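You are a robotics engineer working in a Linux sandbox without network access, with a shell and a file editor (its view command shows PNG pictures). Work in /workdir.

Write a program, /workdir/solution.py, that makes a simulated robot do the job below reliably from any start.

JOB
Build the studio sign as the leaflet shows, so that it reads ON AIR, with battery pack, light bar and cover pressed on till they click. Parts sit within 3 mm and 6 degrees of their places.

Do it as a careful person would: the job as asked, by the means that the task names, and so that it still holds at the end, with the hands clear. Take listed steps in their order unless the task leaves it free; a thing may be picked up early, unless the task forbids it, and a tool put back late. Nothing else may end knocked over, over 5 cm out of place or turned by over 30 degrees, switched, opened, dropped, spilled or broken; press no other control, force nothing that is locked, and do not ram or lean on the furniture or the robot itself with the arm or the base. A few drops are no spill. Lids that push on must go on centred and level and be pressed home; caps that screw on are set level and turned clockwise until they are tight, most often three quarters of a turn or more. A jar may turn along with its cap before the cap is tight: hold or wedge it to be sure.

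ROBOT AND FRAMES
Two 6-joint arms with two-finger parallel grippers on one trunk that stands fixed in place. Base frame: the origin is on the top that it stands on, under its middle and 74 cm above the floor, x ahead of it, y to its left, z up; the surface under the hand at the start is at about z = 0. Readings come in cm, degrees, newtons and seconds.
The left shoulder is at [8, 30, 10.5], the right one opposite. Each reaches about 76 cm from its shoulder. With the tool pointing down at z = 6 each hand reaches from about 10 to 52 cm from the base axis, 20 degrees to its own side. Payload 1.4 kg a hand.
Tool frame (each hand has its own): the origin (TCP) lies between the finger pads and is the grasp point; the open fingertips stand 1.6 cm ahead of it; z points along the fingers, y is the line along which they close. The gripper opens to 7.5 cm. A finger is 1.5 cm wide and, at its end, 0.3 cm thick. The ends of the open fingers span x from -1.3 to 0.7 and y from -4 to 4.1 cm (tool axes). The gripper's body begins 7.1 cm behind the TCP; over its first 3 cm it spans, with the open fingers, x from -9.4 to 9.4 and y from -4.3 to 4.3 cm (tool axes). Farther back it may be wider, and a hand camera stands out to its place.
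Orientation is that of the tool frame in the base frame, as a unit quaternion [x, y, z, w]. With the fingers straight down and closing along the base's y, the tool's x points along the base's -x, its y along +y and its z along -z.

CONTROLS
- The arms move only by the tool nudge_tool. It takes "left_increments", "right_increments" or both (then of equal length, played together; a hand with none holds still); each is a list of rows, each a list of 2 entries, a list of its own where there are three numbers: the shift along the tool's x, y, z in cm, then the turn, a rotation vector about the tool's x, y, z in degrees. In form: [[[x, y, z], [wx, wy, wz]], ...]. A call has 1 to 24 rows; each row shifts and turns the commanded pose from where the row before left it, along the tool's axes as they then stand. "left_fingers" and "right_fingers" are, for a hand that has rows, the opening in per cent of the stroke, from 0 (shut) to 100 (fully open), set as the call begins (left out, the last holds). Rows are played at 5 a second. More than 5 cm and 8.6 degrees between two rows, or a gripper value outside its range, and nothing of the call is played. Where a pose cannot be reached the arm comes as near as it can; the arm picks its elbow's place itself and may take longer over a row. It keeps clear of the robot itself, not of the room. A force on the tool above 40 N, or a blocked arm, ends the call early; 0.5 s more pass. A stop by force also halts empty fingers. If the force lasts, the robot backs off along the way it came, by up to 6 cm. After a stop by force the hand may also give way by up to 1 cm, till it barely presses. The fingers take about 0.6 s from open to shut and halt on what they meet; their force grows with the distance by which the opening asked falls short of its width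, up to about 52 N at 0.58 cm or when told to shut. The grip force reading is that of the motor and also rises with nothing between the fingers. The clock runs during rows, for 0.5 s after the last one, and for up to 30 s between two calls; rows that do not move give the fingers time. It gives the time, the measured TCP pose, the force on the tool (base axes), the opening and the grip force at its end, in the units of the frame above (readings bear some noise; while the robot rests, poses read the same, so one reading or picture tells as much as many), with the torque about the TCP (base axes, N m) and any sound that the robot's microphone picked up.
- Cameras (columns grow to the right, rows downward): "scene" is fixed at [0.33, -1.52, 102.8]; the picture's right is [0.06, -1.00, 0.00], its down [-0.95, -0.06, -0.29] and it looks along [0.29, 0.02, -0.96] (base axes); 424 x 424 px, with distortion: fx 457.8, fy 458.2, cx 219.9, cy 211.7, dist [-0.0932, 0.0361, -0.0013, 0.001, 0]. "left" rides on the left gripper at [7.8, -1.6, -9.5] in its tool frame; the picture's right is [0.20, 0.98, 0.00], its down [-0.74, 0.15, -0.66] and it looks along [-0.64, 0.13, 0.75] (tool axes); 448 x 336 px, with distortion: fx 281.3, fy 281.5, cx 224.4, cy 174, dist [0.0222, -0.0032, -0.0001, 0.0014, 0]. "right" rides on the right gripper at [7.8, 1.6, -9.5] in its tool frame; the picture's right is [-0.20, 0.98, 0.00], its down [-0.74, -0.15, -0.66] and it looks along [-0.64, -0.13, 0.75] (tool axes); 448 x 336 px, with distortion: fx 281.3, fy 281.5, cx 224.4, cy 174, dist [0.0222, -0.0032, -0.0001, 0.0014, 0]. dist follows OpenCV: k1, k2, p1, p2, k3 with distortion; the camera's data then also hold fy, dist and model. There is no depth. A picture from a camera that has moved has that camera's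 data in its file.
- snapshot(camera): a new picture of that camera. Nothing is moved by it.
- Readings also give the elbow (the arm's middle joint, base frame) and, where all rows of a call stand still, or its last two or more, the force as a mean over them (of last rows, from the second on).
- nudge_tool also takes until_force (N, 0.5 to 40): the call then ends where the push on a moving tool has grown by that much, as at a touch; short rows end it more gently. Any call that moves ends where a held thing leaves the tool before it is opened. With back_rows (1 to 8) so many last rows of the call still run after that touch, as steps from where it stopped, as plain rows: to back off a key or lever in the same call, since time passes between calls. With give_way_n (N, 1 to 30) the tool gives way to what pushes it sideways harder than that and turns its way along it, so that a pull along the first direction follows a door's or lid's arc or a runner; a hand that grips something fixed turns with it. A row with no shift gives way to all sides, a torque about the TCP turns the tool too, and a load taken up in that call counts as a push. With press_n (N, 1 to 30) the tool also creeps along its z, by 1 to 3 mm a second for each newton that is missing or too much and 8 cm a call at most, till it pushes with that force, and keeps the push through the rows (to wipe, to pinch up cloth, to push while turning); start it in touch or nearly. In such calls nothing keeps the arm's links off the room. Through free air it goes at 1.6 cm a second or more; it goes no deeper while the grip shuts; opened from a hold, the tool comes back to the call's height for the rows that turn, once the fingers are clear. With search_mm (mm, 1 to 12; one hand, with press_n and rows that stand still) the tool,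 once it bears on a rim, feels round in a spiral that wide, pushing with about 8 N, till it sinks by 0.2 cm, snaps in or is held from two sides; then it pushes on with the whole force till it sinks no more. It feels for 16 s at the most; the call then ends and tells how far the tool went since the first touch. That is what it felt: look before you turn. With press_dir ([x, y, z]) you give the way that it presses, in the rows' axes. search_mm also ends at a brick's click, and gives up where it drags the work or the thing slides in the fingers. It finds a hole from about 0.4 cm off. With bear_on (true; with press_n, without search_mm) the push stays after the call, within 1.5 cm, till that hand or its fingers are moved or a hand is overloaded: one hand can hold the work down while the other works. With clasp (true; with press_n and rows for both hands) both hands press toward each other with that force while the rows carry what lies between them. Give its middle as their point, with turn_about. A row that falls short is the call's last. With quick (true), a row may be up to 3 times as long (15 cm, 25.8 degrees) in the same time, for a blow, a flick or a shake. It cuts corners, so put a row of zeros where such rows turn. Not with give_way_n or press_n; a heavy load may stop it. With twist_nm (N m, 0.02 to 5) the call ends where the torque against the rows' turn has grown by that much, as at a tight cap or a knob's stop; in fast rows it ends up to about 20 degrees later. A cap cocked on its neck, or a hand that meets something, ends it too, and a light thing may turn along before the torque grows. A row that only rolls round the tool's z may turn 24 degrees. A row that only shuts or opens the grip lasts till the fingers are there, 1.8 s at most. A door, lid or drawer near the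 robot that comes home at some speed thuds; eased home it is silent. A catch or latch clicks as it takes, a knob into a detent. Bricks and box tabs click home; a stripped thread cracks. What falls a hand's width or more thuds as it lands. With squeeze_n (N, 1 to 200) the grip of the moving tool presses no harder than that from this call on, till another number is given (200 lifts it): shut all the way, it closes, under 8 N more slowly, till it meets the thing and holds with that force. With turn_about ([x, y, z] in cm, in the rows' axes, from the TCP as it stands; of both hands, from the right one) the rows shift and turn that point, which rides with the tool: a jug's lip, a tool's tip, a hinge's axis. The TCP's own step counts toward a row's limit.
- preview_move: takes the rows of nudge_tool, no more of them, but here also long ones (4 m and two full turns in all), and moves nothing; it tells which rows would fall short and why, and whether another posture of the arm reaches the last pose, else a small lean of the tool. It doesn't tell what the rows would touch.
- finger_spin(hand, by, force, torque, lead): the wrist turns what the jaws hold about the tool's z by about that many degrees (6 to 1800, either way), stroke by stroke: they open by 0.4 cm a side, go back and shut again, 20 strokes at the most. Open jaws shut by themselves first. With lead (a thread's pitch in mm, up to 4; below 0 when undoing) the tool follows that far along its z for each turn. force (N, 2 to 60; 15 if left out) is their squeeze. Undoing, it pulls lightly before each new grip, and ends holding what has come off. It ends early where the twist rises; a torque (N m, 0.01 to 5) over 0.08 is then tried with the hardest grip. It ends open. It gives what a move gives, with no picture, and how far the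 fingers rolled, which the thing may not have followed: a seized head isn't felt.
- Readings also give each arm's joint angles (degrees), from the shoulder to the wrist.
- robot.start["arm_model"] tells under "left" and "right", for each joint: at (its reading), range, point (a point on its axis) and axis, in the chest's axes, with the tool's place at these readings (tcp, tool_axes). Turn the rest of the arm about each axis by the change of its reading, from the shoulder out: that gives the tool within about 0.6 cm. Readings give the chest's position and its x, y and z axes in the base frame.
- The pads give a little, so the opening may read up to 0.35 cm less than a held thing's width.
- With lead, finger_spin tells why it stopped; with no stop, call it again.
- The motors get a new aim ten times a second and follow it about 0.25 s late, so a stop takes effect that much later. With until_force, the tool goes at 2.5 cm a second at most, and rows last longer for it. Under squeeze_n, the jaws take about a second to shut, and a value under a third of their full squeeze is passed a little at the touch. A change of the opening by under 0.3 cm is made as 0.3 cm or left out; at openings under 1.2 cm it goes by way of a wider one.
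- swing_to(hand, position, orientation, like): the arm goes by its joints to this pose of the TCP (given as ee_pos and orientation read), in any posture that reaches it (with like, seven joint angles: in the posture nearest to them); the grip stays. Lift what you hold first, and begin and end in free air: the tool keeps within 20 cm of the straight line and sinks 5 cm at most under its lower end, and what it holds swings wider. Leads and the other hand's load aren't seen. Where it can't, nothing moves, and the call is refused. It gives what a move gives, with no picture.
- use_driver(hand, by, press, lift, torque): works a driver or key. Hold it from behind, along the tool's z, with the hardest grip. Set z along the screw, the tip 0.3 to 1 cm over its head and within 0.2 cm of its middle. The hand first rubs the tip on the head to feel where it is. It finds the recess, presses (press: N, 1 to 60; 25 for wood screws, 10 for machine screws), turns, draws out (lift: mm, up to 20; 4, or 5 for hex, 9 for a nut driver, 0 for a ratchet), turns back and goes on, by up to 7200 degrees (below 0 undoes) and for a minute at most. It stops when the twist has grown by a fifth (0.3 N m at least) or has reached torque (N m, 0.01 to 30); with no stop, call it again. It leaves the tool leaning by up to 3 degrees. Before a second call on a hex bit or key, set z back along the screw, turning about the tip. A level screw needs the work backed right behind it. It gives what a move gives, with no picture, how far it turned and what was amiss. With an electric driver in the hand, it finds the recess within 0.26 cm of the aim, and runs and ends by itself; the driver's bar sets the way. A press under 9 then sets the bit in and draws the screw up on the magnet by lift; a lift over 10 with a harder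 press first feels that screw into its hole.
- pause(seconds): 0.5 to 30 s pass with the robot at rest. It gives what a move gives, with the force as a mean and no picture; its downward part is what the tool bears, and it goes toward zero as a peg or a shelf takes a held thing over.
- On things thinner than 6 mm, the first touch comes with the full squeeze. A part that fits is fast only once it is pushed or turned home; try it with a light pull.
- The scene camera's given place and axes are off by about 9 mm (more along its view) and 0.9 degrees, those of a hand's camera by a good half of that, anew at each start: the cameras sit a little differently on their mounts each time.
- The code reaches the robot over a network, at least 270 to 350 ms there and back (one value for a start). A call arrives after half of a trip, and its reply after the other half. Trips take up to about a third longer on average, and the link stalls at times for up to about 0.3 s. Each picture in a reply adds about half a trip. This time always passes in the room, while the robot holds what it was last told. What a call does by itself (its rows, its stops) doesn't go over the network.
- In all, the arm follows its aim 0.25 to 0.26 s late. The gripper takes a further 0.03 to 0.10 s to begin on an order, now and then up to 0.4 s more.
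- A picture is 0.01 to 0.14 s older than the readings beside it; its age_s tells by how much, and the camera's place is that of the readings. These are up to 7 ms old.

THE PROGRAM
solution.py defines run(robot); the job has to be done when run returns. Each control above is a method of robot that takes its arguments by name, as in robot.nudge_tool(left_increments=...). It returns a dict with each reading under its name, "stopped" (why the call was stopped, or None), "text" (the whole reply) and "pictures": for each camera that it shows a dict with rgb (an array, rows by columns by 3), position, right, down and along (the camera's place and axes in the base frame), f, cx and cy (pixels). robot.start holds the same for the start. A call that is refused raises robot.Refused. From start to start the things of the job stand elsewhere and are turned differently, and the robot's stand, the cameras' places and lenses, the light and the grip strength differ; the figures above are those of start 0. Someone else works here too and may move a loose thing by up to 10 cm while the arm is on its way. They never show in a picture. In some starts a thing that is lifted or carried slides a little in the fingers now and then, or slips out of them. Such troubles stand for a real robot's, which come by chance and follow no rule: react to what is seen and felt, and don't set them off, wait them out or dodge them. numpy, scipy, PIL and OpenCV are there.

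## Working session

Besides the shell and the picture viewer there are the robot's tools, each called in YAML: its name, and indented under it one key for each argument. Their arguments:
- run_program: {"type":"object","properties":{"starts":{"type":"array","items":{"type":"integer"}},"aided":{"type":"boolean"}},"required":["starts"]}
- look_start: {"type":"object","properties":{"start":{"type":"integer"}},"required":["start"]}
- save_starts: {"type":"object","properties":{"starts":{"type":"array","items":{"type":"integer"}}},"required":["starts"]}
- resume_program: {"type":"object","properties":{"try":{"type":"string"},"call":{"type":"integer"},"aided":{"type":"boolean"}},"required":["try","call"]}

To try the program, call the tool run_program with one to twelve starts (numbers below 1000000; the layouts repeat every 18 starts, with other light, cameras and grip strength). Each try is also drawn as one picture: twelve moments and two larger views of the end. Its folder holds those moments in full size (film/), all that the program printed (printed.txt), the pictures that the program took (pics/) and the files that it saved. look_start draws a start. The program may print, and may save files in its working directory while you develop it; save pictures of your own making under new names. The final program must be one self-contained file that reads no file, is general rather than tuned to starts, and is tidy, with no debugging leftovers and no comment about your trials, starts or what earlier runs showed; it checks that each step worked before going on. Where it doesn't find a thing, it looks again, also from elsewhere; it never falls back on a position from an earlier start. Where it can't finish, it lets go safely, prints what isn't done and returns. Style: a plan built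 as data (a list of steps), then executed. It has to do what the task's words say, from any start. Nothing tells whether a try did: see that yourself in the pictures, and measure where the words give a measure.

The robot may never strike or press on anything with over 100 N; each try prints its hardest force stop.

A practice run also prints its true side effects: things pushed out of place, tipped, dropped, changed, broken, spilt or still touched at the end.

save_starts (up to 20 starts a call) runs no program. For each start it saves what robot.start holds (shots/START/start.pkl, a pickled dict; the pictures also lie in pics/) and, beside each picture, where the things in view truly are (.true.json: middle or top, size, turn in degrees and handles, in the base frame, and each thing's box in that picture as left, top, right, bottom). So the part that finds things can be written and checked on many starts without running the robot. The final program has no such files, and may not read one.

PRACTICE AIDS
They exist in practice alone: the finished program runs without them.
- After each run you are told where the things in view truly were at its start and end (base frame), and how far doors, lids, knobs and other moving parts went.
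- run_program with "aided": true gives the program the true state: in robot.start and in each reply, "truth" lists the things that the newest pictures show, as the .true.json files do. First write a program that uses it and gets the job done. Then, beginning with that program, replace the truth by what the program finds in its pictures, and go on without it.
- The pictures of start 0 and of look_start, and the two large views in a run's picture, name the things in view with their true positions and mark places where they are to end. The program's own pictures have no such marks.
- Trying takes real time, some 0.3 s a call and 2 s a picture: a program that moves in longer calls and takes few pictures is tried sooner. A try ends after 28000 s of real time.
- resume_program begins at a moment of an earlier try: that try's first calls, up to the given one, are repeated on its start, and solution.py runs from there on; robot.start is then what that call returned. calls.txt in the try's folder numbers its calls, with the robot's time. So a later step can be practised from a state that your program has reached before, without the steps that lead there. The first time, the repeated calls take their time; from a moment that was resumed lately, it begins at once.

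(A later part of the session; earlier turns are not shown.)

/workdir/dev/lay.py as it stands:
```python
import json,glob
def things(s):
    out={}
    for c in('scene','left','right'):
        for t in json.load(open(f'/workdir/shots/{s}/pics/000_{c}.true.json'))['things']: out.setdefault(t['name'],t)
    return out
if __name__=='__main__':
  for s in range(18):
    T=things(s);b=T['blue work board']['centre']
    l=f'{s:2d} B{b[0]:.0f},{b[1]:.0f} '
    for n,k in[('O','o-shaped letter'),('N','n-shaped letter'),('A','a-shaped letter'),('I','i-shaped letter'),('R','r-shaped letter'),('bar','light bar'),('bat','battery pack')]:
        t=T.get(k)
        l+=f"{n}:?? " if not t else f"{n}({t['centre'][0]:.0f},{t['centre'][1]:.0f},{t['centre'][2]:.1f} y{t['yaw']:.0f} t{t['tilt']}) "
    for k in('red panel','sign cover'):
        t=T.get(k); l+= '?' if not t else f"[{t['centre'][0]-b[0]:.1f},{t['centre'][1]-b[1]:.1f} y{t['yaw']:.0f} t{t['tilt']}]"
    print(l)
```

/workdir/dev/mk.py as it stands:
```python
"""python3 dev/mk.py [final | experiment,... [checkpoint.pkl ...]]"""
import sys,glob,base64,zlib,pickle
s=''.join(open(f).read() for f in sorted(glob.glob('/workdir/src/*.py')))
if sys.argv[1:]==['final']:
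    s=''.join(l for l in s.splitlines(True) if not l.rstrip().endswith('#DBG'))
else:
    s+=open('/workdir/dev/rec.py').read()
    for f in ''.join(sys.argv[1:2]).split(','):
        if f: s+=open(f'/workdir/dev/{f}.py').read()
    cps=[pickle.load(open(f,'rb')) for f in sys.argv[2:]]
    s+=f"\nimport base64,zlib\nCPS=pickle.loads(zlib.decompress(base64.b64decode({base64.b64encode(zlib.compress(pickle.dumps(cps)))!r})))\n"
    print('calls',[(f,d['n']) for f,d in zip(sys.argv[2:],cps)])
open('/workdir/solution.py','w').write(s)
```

```bash
cd /workdir; export OMP_NUM_THREADS=1 OPENBLAS_NUM_THREADS=1; python3 dev/mk.py; wc -l src/*.py; (python3 dev/mock.py 0 1 2 3 4 5 6 7 8 > /tmp/m1.txt 2>&1 &) ; python3 dev/mock.py 9 10 11 12 13 14 15 16 17 > /tmp/m2.txt 2>&1; sleep 20; tail -n 30 /tmp/m1.txt /tmp/m2.txt | cut -c1-220
```

```text
calls []
   162 src/a_kin.py
   107 src/b_shapes.py
   204 src/c_models.py
   297 src/d_view.py
    62 src/e_hand.py
   177 src/f_space.py
   259 src/g_arm.py
   157 src/h_world.py
   271 src/i_eyes.py
   273 src/j_plan.py
   363 src/k_find.py
   204 src/l_skills.py
   228 src/m_seat.py
   153 src/n_job.py
  2917 total
==> /tmp/m1.txt <==
start 0 t 577 calls 195 pics 53 cpu 20 |pac rsea3 s1 |bar lhan14 lhan12 s6 |O lsea3 s2 |N lsea3 s1 |R lset9 lset8 rsea3 s2 |I lhan15 lhan8 s1 |A lhan15 lhan7 s1 |pan rsea4 s3 |cov rsea3 s2 |cov 
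start 1 t 499 calls 172 pics 51 cpu 22 |pac rsea3 s1 |bar lsea8 s6 |O lsea3 s2 |N lhan17 lhan11 rhan13 s1 |R lhan10 lhan8 s2 |I lsea3 s2 |A lsea6 s2 |pan rsea4 s3 |cov rsea3 s2 |cov 
start 2 t 547 calls 192 pics 53 cpu 23 |pac rsea3 s2 |bar lhan13 lhan11 s6 |O lset10 lset8 lsea3 s2 |N lsea2 s1 |R lset9 lset8 rsea3 s2 |I lhan9 lhan8 s1 |A lsea3 s2 |pan rsea4 s3 |cov rsea3 s2 |cov 
start 3 t 550 calls 187 pics 53 cpu 20 |pac rsea2 s1 |bar lhan14 lhan12 s6 |O lsea3 s2 |N lsea5 s1 |R lhan11 lhan8 s2 |I lhan9 lhan7 s1 |A lsea3 s2 |pan rsea4 s3 |cov rsea3 s2 |cov 
start 4 t 601 calls 208 pics 54 cpu 24 |pac rsea2 s1 |bar rhan14 rhan12 s6 |O lhan16 lhan10 s3 |N lset10 lset8 lsea3 s2 |R rset9 rset8 rsea3 s2 |I lsea6 s3 |A lset8 lset7 rsea2 s1 |pan rsea4 s3 |cov rsea4 s3 |cov 
start 5 t 473 calls 160 pics 47 cpu 20 |pac lsea3 s2 |bar rsea9 s6 |O rsea4 s3 |N lsea5 s2 |R lset9 lset8 rsea3 s2 |I lsea4 s2 |A lsea3 s2 |pan rsea4 s3 |cov rsea3 s2 |cov 
start 6 t 473 calls 166 pics 49 cpu 19 |pac rsea3 s1 |bar lhan16 lhan12 s6 |O rsea4 s3 |N rsea4 s2 |R rsea4 s2 |I rsea4 s2 |A rset10 rset8 rsea3 s2 |pan rsea11 s11 |cov rsea5 s3 |cov 
start 7 t 588 calls 199 pics 53 cpu 20 |pac rsea3 s2 |bar lhan14 lhan12 s6 |O lsea4 s3 |N lset9 lset8 lsea3 s1 |R lset9 lset8 rsea3 s2 |I lsea3 s2 |A lhan15 lhan7 s1 |pan rsea4 s3 |cov rsea3 s2 |cov 
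start 8 t 543 calls 190 pics 53 cpu 22 |pac rsea3 s1 |bar rhan18 rhan16 s10 |O rsea5 s3 |N lsea4 s3 |R lset10 lset8 rsea3 s2 |I rset11 rset9 rsea3 s2 |A lset9 lset8 rsea3 s2 |pan rsea11 s11 |cov rsea5 s3 |cov 

==> /tmp/m2.txt <==
start 9 t 497 calls 171 pics 51 cpu 19 |pac rsea2 s1 |bar lhan14 lhan12 s6 |O lsea3 s2 |N lsea2 s1 |R lhan17 lhan7 s2 |I lsea3 s2 |A lhan15 lhan7 s1 |pan rsea4 s3 |cov rsea3 s2 |cov 
start 10 t 591 calls 200 pics 53 cpu 25 |pac rsea3 s2 |bar lhan14 lhan12 s6 |O lsea4 s3 |N lsea2 s1 |R lset10 lset8 rsea3 s2 |I lsea8 s7 |A lhan12 lhan10 rset8 rsea2 s1 |pan rsea4 s3 |cov rsea3 s2 |cov 
start 11 t 527 calls 183 pics 51 cpu 22 |pac rsea2 s1 |bar rhan17 rhan16 s10 |O rset10 rset9 rsea4 s3 |N lsea5 s3 |R rsea4 s2 |I rset10 rset9 rsea3 s2 |A rsea3 s2 |pan rsea11 s11 |cov rsea5 s3 |cov 
start 12 t 570 calls 193 pics 53 cpu 21 |pac rset9 rset7 lsea2 s1 |bar lhan15 lhan12 s6 |O lsea3 s2 |N lhan16 lhan9 s2 |R lset10 lset8 rsea3 s2 |I lsea3 s2 |A lsea4 s2 |pan rsea5 s4 |cov rsea3 s2 |cov 
start 13 t 471 calls 158 pics 47 cpu 19 |pac |bar rhan14 rhan12 s6 |O lsea3 s2 |N lsea3 s1 |R lset9 lset8 rsea3 s2 |I lsea3 s2 |A lsea4 s2 |pan rsea4 s3 |cov rsea3 s2 |cov 
start 14 t 594 calls 199 pics 55 cpu 23 |pac rsea2 s1 |bar lhan14 lhan12 s6 |O rhan11 rhan8 s2 |N lhan17 lhan9 s2 |R lset10 lset8 rsea3 s2 |I lhan13 lhan10 s4 |A lsea4 s2 |pan rsea4 s2 |cov rsea3 s2 |cov 
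start 15 t 537 calls 183 pics 52 cpu 20 |pac rsea2 s1 |bar rhan14 rhan12 s6 |O lsea3 s2 |N lhan13 lhan9 s2 |R lset10 lset8 rsea3 s2 |I lsea3 s2 |A lhan9 lhan7 s1 |pan rsea4 s2 |cov rsea3 s2 |cov 
start 16 t 470 calls 163 pics 48 cpu 18 |pac rsea2 s1 |bar lhan14 lhan12 s6 |O lset11 lset8 lsea3 s2 |N lset9 lset8 lsea3 s1 |R |I lsea3 s2 |A lsea4 s2 |pan rsea4 s3 |cov rsea3 s2 |cov 
start 17 t 513 calls 178 pics 50 cpu 22 |pac lsea3 s2 |bar lhan13 lhan11 s6 |O lsea4 s2 |N lset9 lset8 lsea3 s1 |R lset10 lset8 rsea3 s2 |I lsea4 s2 |A lsea3 s2 |pan rsea4 s2 |cov rsea3 s2 |cov 
```

```bash
cd /workdir; cat dev/mk.py; cat src/n_job.py src/m_seat.py
```

```text
"""python3 dev/mk.py [final | experiment,... [checkpoint.pkl ...]]"""
import sys,glob,base64,zlib,pickle
s=''.join(open(f).read() for f in sorted(glob.glob('/workdir/src/*.py')))
if sys.argv[1:]==['final']:
    s=''.join(l for l in s.splitlines(True) if not l.rstrip().endswith('#DBG'))
else:
    s+=open('/workdir/dev/rec.py').read()
    for f in ''.join(sys.argv[1:2]).split(','):
        if f: s+=open(f'/workdir/dev/{f}.py').read()
    cps=[pickle.load(open(f,'rb')) for f in sys.argv[2:]]
    s+=f"\nimport base64,zlib\nCPS=pickle.loads(zlib.decompress(base64.b64decode({base64.b64encode(zlib.compress(pickle.dumps(cps)))!r})))\n"
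    print('calls',[(f,d['n']) for f,d in zip(sys.argv[2:],cps)])
open('/workdir/solution.py','w').write(s)


# ---------------------------------------------------------------- the job

LETTERS = ["letter " + name for name in "ONRIA"]
LEAFLET_ORDER = ["battery pack", "light bar", *LETTERS, "red panel", "cover"]
PLAN = [
    *[("wake", side + " arm") for side in SIDE],
    ("survey", "work board"),
    *[("calibrate", side + " arm") for side in SIDE],
    *[("find", name) for name in LEAFLET_ORDER],
    ("fit", "battery pack"),
    ("latch", "battery pack"),
    ("fit", "light bar"),
    ("latch", "light bar"),
    *[("fit", name) for name in LETTERS],
    *[("check", name) for name in LETTERS],
    ("fit", "red panel"),
    ("fit", "cover"),
    ("latch", "cover"),
    ("turn_over", "cover"),
    ("fit", "cover"),
    ("latch", "cover"),
    *[("recheck", name) for name in LETTERS],
    *[("park", side + " arm") for side in SIDE],
]
TRIES = {"wake": 5, "survey": 5, "calibrate": 4, "find": 2, "fit": 12, "latch": 4, "check": 5, "turn_over": 5, "recheck": 2, "park": 4}
MAY_FAIL = ("find", "latch", "check", "turn_over", "recheck", "park")
RAISED = [np.array([0.0, 12, 70, 84, 90, 0]), np.array([0.0, -20, 96, 80, 90, 0])]
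BEARINGS = ((-60, 34, 0), (10, 28, 8), (-25, 30, -4), (40, 30, 4), (-90, 28, 8))


class Job:
    """The steps of the plan. Each raises Trouble unless it has seen to it that it is done, and may be run again."""

    def __init__(self, robot):
        self.world = World(robot, [battery_pack(), light_bar(), *map(letter, LETTER_Y), red_panel(), sign_cover()])
        self.eyes, self.planner = Eyes(robot, self.world), Planner(self.world)
        self.finder = Finder(self.world, self.eyes)
        self.hands = Hands(self.world, self.eyes, self.finder, self.planner)
        self.fitter = Fitter(self.world, self.hands)
        self.things = {**self.world.parts, **{side + " arm": arm for side, arm in self.world.arms.items()}}

    def wake(self, arm):
        """Raises the arm out of the picture and finds how its camera sits."""
        if np.abs(arm.q - FOLDED).max() > 20:
            self.world.go_along(arm, [arm.q, *RAISED, FOLDED])
        if self.eyes.calibrate_mount(arm) < 0.55:
            self.world.go_along(arm, [arm.q, arm.q + (3, 0, 0, -4, 0, 0)])
            raise Trouble(f"the {arm.side} camera does not show the fingers clearly")

    def survey(self, _):
        """Finds the board and the leaflet. The panel and the cover will first be looked for in their holders."""
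        for arm in self.world.arms.values():
            if self.world.failures or self.eyes.hidden_by(arm, FOLDED) > self.eyes.hidden_by(arm, STRETCHED) + 0.15:
                arm.rest = STRETCHED
            if not arm.is_parked():
                self.world.go_along(arm, [arm.q, arm.rest])
        self.finder.find_leaflet(self.eyes.find_site())
        self.world.parts["red panel"].pose = PANEL_CLIPS @ pose(rot(X, -3), (0, -0.22, 0))
        self.world.parts["cover"].pose = COVER_RESTS

    def calibrate(self, arm):
        """Looks at the plinth from several sides until the arm's true place is known."""
        side, good = SIDE[arm.side], 0
        for bearing, distance, aside in BEARINGS:
            along = rot(Z, bearing * side) @ rot(Y, 55) @ X
            points = lattice((-11, -2), (-10, 10), [PLINTH_TOP]) + side * aside * Y
            if self.eyes.go_to_see([arm], points, distance, lambda sight: 8 * (1 - sight @ along)):
                good += self.eyes.look(arm).fit > 0.55
            if good == 2:
                return
        raise Trouble(f"the {arm.side} camera does not show the board clearly")

    def find(self, part):
        self.finder.locate(part)

    def fit(self, part):
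        """Brings the part to its place. A click shows that it is home; parts without a catch are looked at."""
        if not (part.seated or part.clicked or self.world.holder(part)):
            if self.world.failures:
                part.doubt = None
            self.finder.review()
            self.finder.locate(part)
        if not (part.seated or part.is_home()):
            self.fitter.seat(*self.hands.bring(part))
            if not part.clicked:
                self.finder.confirm(part)
            if not part.is_home():
                raise Trouble(f"the {part.name} is not in its place")
        part.pose, part.seated = part.seats[0], True

    def latch(self, part):
        """Presses a part that has not clicked yet."""
        if self.world.failures and not part.clicked:
            self.check(part)
        if not part.clicked:
            self.fitter.poke(part)

    def turn_over(self, part):
        """Takes off a part that has gone astray and will not click since: it is upside down, though it looks the same."""
        if part.last_pose is not None and not (part.clicked or self.world.holder(part)):
            part.seated = False
            self.finder.locate(part)
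            part.pose = min((part.pose, part.pose @ part.upside_down), key=lambda T: T[2, 2])
            self.hands.pick_up(part)

    def check(self, part):
        """Looks again at a part that is in, and fits it anew if it has been pushed out since."""
        if part.seated:
            part.seated = False
            self.finder.confirm(part)
        self.fit(part)

    def recheck(self, part):
        """Checks a letter once more if the panel or the cover has gone astray, as it may have fallen on the letters."""
        if any(self.things[name].last_pose is not None for name in ("red panel", "cover")):
            self.check(part)

    def park(self, arm):
        self.world.travel(arm, arm.rest)

    def clear_hands(self):
        """Puts down what a hand still holds and takes the hands away."""
        for arm in self.world.arms.values():
                if arm.part is not None:
                    self.hands.put_aside(arm)
                self.park(arm)

    def carry_out(self, action, name):
        """Tries a step until it is done, and tells whether it is."""
        for failures in range(TRIES[action]):
            self.world.think_again(failures)
            try:
                print('==', action, name, clock(self))  #DBG
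                getattr(self, action)(self.things.get(name))
                return True
            except Exception as trouble:
                print(f"{action} {name}: {trouble}")
                if not isinstance(trouble, Trouble): print(traceback.format_exc())  #DBG
        self.clear_hands()
        return False


def run(robot):
    job = Job(robot)
    for action, name in PLAN:
        if not job.carry_out(action, name) and action not in MAY_FAIL:
            break
    undone = [f"the {part.name} {'has not clicked' if part.seated else 'is not in place'}"
              for part in map(job.world.parts.get, LEAFLET_ORDER) if not part.seated or part.clicks and not part.clicked]
    print("Not done: " + ", ".join(undone) if undone else "The sign is built.")


# ---------------------------------------------------------------- fitting the parts into the sign

HOVER, ENTERED, CAPTURE, FLEX = 0.5, 0.6, 0.12, 0.017
DIPS, ENTRIES = 8, 3
PRESSES, POKES = (15, 21, 26), (20, 27, 33)
REACHES = (0.25, 0.3, 0.35, 0.4, 0.45, 0.5, 0.55, 0.6)
ZIGZAG = [reach * (-1) ** k * Y for k, reach in enumerate(REACHES)]
STAR = [reach * rot(Z, 153 * k) @ Y for k, reach in enumerate(np.repeat(REACHES[:5], 2))]


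def wiggle(force):
    """A push straight down that sways round a little, to help a part down its lead-in."""
    return [-Z * force * 0.6] + [force * (0.3 * rot(Z, turn) @ X - Z) for turn in range(0, 576, 72)] + [-Z * force]


def captured(landings, holes, blur):
    return 1 / (1 + np.exp(np.minimum(30, (cdist(landings, holes, "chebyshev") - CAPTURE) / blur)))


class Opening:
    """The opening for a held part. Both ends of the part's underside are given as offsets from its rim, the first end first."""

    def __init__(self, arm, seat, end):
        self.arm, half = arm, arm.part.shape.high[0]
        self.turn = np.eye(4) if end > 0 else HALF_TURN
        self.rim = shift(0, 0, arm.part.depth) @ seat @ self.turn
        self.marks = np.array([(half, 0, 0), (-half, 0, 0)])

    def point(self, end):
        return apply(self.arm.hold @ self.turn, self.marks[end])

    def ends(self):
        return apply(inv(self.rim) @ self.arm.pose() @ self.arm.hold @ self.turn, self.marks) - self.marks

    def tool(self, ends):
        first, second = self.marks + ends
        along = unit(first - second)
        across = unit(np.cross(Z, along))
        place = pose(np.column_stack([along, across, np.cross(along, across)]), (first + second) / 2)
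        return self.arm.tool_for(self.rim @ place @ self.turn)

    def sinks(self):
        """Tells whether a short part has gone in; one that stands in the lead-in is helped by a push."""
        depth = -self.ends()[:, 2].mean()
        for force, least in ((5, -1), (10, -0.08), (16, 0.18)):
            if least < depth < 0.45 and not self.arm.part.clicked:
                self.arm.push(self.arm.hold[:3, 3], wiggle(force))
                depth = -self.ends()[:, 2].mean() - FLEX * force
                print('       push', force, '%.2f' % depth)  #DBG
        return depth > 0.35 or self.arm.part.clicked

    def dip(self):
        """Dips a short part onto the rim, each time where the opening is now most likely to be, until it goes in."""
        holes = lattice(*[np.arange(-0.6, 0.61, 0.06)] * 2, [0])
        chances, correction = np.exp(-0.5 * (holes ** 2).sum(1) / 0.16 ** 2), np.zeros(3)
        for _ in range(DIPS):
            aim = holes[(captured(holes, holes, 0.05) @ chances).argmax()]
            self.arm.slide(*[self.tool(aim + correction + h * Z) for h in (1.0, 0.7, -0.65)], step=0.3, touching=True)
            landing = self.ends().mean(0) * (1, 1, 0)
            print('     dip', aim[:2], self.ends().ravel())  #DBG
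            if self.sinks():
                return np.abs(self.ends().mean(0)[:2]).max() < 0.7
            chances *= 1 - 0.7 * captured([landing], holes, 0.03)[0]
            correction = np.clip(correction - 0.6 * (landing - aim), -0.5, 0.5)
            self.arm.relax()
        return False

    def rub(self, hover, end, strokes, holding=(0, 0, 0)):
        """Bears on the rim with one end of a long part and rubs about until it sinks in; gives how deep it is then.

        Meanwhile the first end can be kept where it is by a holding force.
        """
        arm, point = self.arm, self.point(end)
        give = arm.give(point)
        against_drift = np.clip(np.linalg.solve(give[:2, :2], give[:2, 2]), -0.25, 0.25) * (not end)
        weight, steady = arm.bias_for(point, [*against_drift, -1]), arm.bias_for(self.point(0), self.rim[:3, :3] @ holding)
        most = min(5, 2 / give[2, 2], (40 if arm.part.tall else 28) / np.linalg.norm(arm.pose()[:2, :3] @ point))
        force, windup, trim, searched = min(3, most, 0.75 / give[2, 2]), 0.4, np.zeros((2, 3)), (strokes is STAR, 1, 0)
        aim = hover - np.outer((not end, 1), Z) * (hover[end, 2] + 0.1)
        arm.slide(self.tool(hover), step=0.25, touching=True)
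        print('     hover', self.ends().ravel())  #DBG
        arm.slide(self.tool(hover), start=self.tool(hover), bias=steady)
        arm.slide(self.tool(aim), start=self.tool(hover), step=0.2, bias=steady)
        print('     touch', self.ends().ravel())  #DBG
        arm.slide(self.tool(aim), start=self.tool(aim), bias=steady + weight * force)
        for stroke in [*strokes, None]:
            depth, miss = -self.ends()[end, 2], self.ends() - aim
            print('     rub', end, self.ends().ravel(), 'w %.2f F %.1f' % (windup, force), trim.ravel())  #DBG
            if abs(miss[end, 1]) > 0.95 or end and miss[0, 0] > 0.55:
                return -math.inf
            if depth > min(ENTERED, 0.55 * arm.part.depth) or stroke is None:
                return depth if abs(miss[end, 1]) < 0.6 else -math.inf
            if end:
                trim[:, 2] = np.maximum(-1, trim[:, 2] - 0.7 * np.maximum(0, miss[:, 2] - 0.3))
            elif strokes is ZIGZAG:
                trim[:, 0] = np.clip(trim[0, 0] - 0.5 * miss[0, 0], -0.5, 0.3)
            way = unit((stroke - miss[end]) * searched + 0.01 * stroke)
            goal, force = aim + trim, min(most, 1.2 * force)
            goal[end] += stroke + windup * way - max(0, depth) * Z
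            arm.slide(self.tool(goal), step=0.22, bias=steady + weight * force)
            short = (stroke - (self.ends() - aim)[end]) * searched
            windup = np.clip(windup + 0.5 * short @ way, 0, 1.3)
            trim[end] += 0.5 * short


class Fitter:
    """Brings a held part into its opening and presses it home."""

    def __init__(self, world, hands):
        self.world, self.hands = world, hands

    def height(self, arm, seat):
        """How far the highest corner of the held part's underside is above its seat."""
        return apply(arm.pose() @ arm.hold, underside(arm.part))[:, 2].max() - seat[2, 3]

    def enter(self, arm, seat, watcher):
        """Brings the part a little way into its opening: a short part at once, a long one end by end."""
        part = arm.part
        in_slot = part.long and not part.on_pins
        first = np.outer((HOVER, HOVER + 1.5 * part.long + 0.9 * part.tall), Z) - in_slot * (0.35 - 0.2 * part.tall) * X
        opening = max((Opening(arm, seat, end) for end in (1, -1)),
                      key=lambda o: min(4, leeway(arm.joints(o.tool(first)))) - np.linalg.norm(o.point(0)) / 10
                      - 10 * part.tall * arm.give(o.point(0))[2, 2])
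        arm.slide(opening.tool(first + 0.5 * Z), step=0.5)
        self.hands.check_hold(arm, 0.15, watcher)
        if not part.long:
            return opening.dip()
        if opening.rub(first, 0, ZIGZAG if in_slot else STAR) < 0.4:
            return False
        found = opening.ends()[0] * (part.on_pins, 1, 0) + 0.1 * in_slot * X
        second = found + np.outer((-min(1.2, 0.8 * part.depth), HOVER + 0.2), Z)
        if part.tall:
            return opening.rub(second, 1, ZIGZAG, 2 * X) > 0.4
        return opening.rub(second, 1, ZIGZAG, in_slot * X - 1.3 * Z) > 0.1

    def lower(self, arm, seat):
        """Runs a tall part down between its rails; tells whether it got to the bottom."""
        for level in (5.5, 3, 1.5, -0.3):
            arm.slide(arm.tool_for(shift(0, 0, level) @ seat), step=0.45, touching=True)
            print('   lower', level, '%.2f' % self.height(arm, seat))  #DBG
            if self.height(arm, seat) > max(level, 0) + 1.2:
                return False
        return True

    def press(self, arm, point, forces):
        """Presses down with a point (tool frame), harder each time, until there is a click."""
        for force in forces:
            if not arm.pressed.clicked:
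                arm.push(point, [-Z * force * share for share in (0.7, 0.9, 1, 1)])
                print('   press', force, arm.pressed.clicked, apply(arm.pose(), point), arm.reply[arm.side + '_force'])  #DBG
                if arm.hitch:
                    break
        arm.relax()

    def press_home(self, arm, seat, watcher):
        """Presses the held part down; tells whether it clicked or is seen to stand at the bottom of its opening."""
        part = arm.part
        if part.clicks:
            self.press(arm, arm.hold[:3, 3], PRESSES)
        else:
            for force in (5, 9):
                arm.push(arm.hold[:3, 3], wiggle(force))
                print('   seat push', force, '%.2f' % self.height(arm, seat))  #DBG
                if arm.hitch or self.height(arm, seat) < 0.2:
                    break
            arm.relax()
        if not (part.clicked or part.tall):
            self.hands.check_hold(arm, 0.25, watcher)
            print('   height %.2f' % self.height(arm, seat), 'apart %.2f' % part.apart(arm.pose() @ arm.hold, seat), off_truth(part, seat))  #DBG
        return part.clicked or (self.height(arm, seat) < 0.55 + 0.2 * part.tall
                                and (part.long or part.apart(arm.pose() @ arm.hold, seat) < 1.2))

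    def insert(self, arm, seat, watcher):
        """One go at putting the held part in; tells whether it may be let go."""
        part = arm.part
        try:
            entered = self.enter(arm, seat, watcher) or part.clicked
            print('  entered', entered, arm.reply['t'], off_truth(arm.part, seat))  #DBG
            return entered and (not part.tall or self.lower(arm, seat)) and self.press_home(arm, seat, watcher)
        except Trouble as trouble:
            print('  in insert:', trouble)  #DBG
            if arm.part is None and not part.clicked:
                raise trouble
            arm.part = part
            return part.clicked

    def seat(self, arm, seat):
        """Seats the held part and lets go of it. One that will not go in is lifted clear, and its grasp falls from favour."""
        part, watcher = arm.part, None
        self.world.travel(arm, arm.joints(arm.tool_for(shift(0, 0, part.depth + 2.5) @ seat)))
        arm.pressed = part
        for attempt in range(ENTRIES):
            if watcher is None and (attempt or part.needs_watching):
                watcher = self.hands.watcher(arm, seat)
            if not self.hands.check_hold(arm, 0.25, watcher):
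                if attempt == 0:
                    continue
                if not part.tall:
                    self.hands.put_aside(arm)
                    raise Trouble(f"the {part.name} was not held as planned")
            nearly_home = arm.joints(arm.tool_for(shift(0, 0, 0.3) @ seat))
            if self.world.room(arm, nearly_home[None], arm.opening, [PLINTH] + HOLDERS)[0] < 0:
                raise Trouble(f"the {part.name} sits too deep in the {arm.side} hand")
            if self.insert(arm, seat, watcher):
                self.hands.let_go(arm)
                part.pose = seat
                return
            arm.slide(arm.tool_for(shift(0, 0, part.depth + 1.8 - self.height(arm, seat)) @ arm.pose() @ arm.hold), step=0.4)
        arm.grasp.cost += 7 * (not part.tall)
        raise Trouble(f"the {part.name} did not go into its place")

    def poke(self, part):
        """Presses a part that stands on its catch with the shut fingertips until it clicks."""
        seat = part.seats[0]
        option = cheapest(self.hands.planner.picks(part, seat, part.pokes, TOUCH))
        if option is None:
            raise Trouble(f"no hand can press on the {part.name}")
        arm = option.arm
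        option.grasp.cost += 2
        arm.pressed = part
        away = self.hands.touch(part, option, shift(0, 0, 0.2) @ seat)
        print('  poke', arm.side, option.grasp.T[:3, 2], off_truth(part, seat))  #DBG
        self.press(arm, apply(inv(option.grasp.T), part.shape.high[2] * Z), POKES)
        arm.slide(away)
        if not part.clicked:
            raise Trouble(f"the {part.name} did not click")
```

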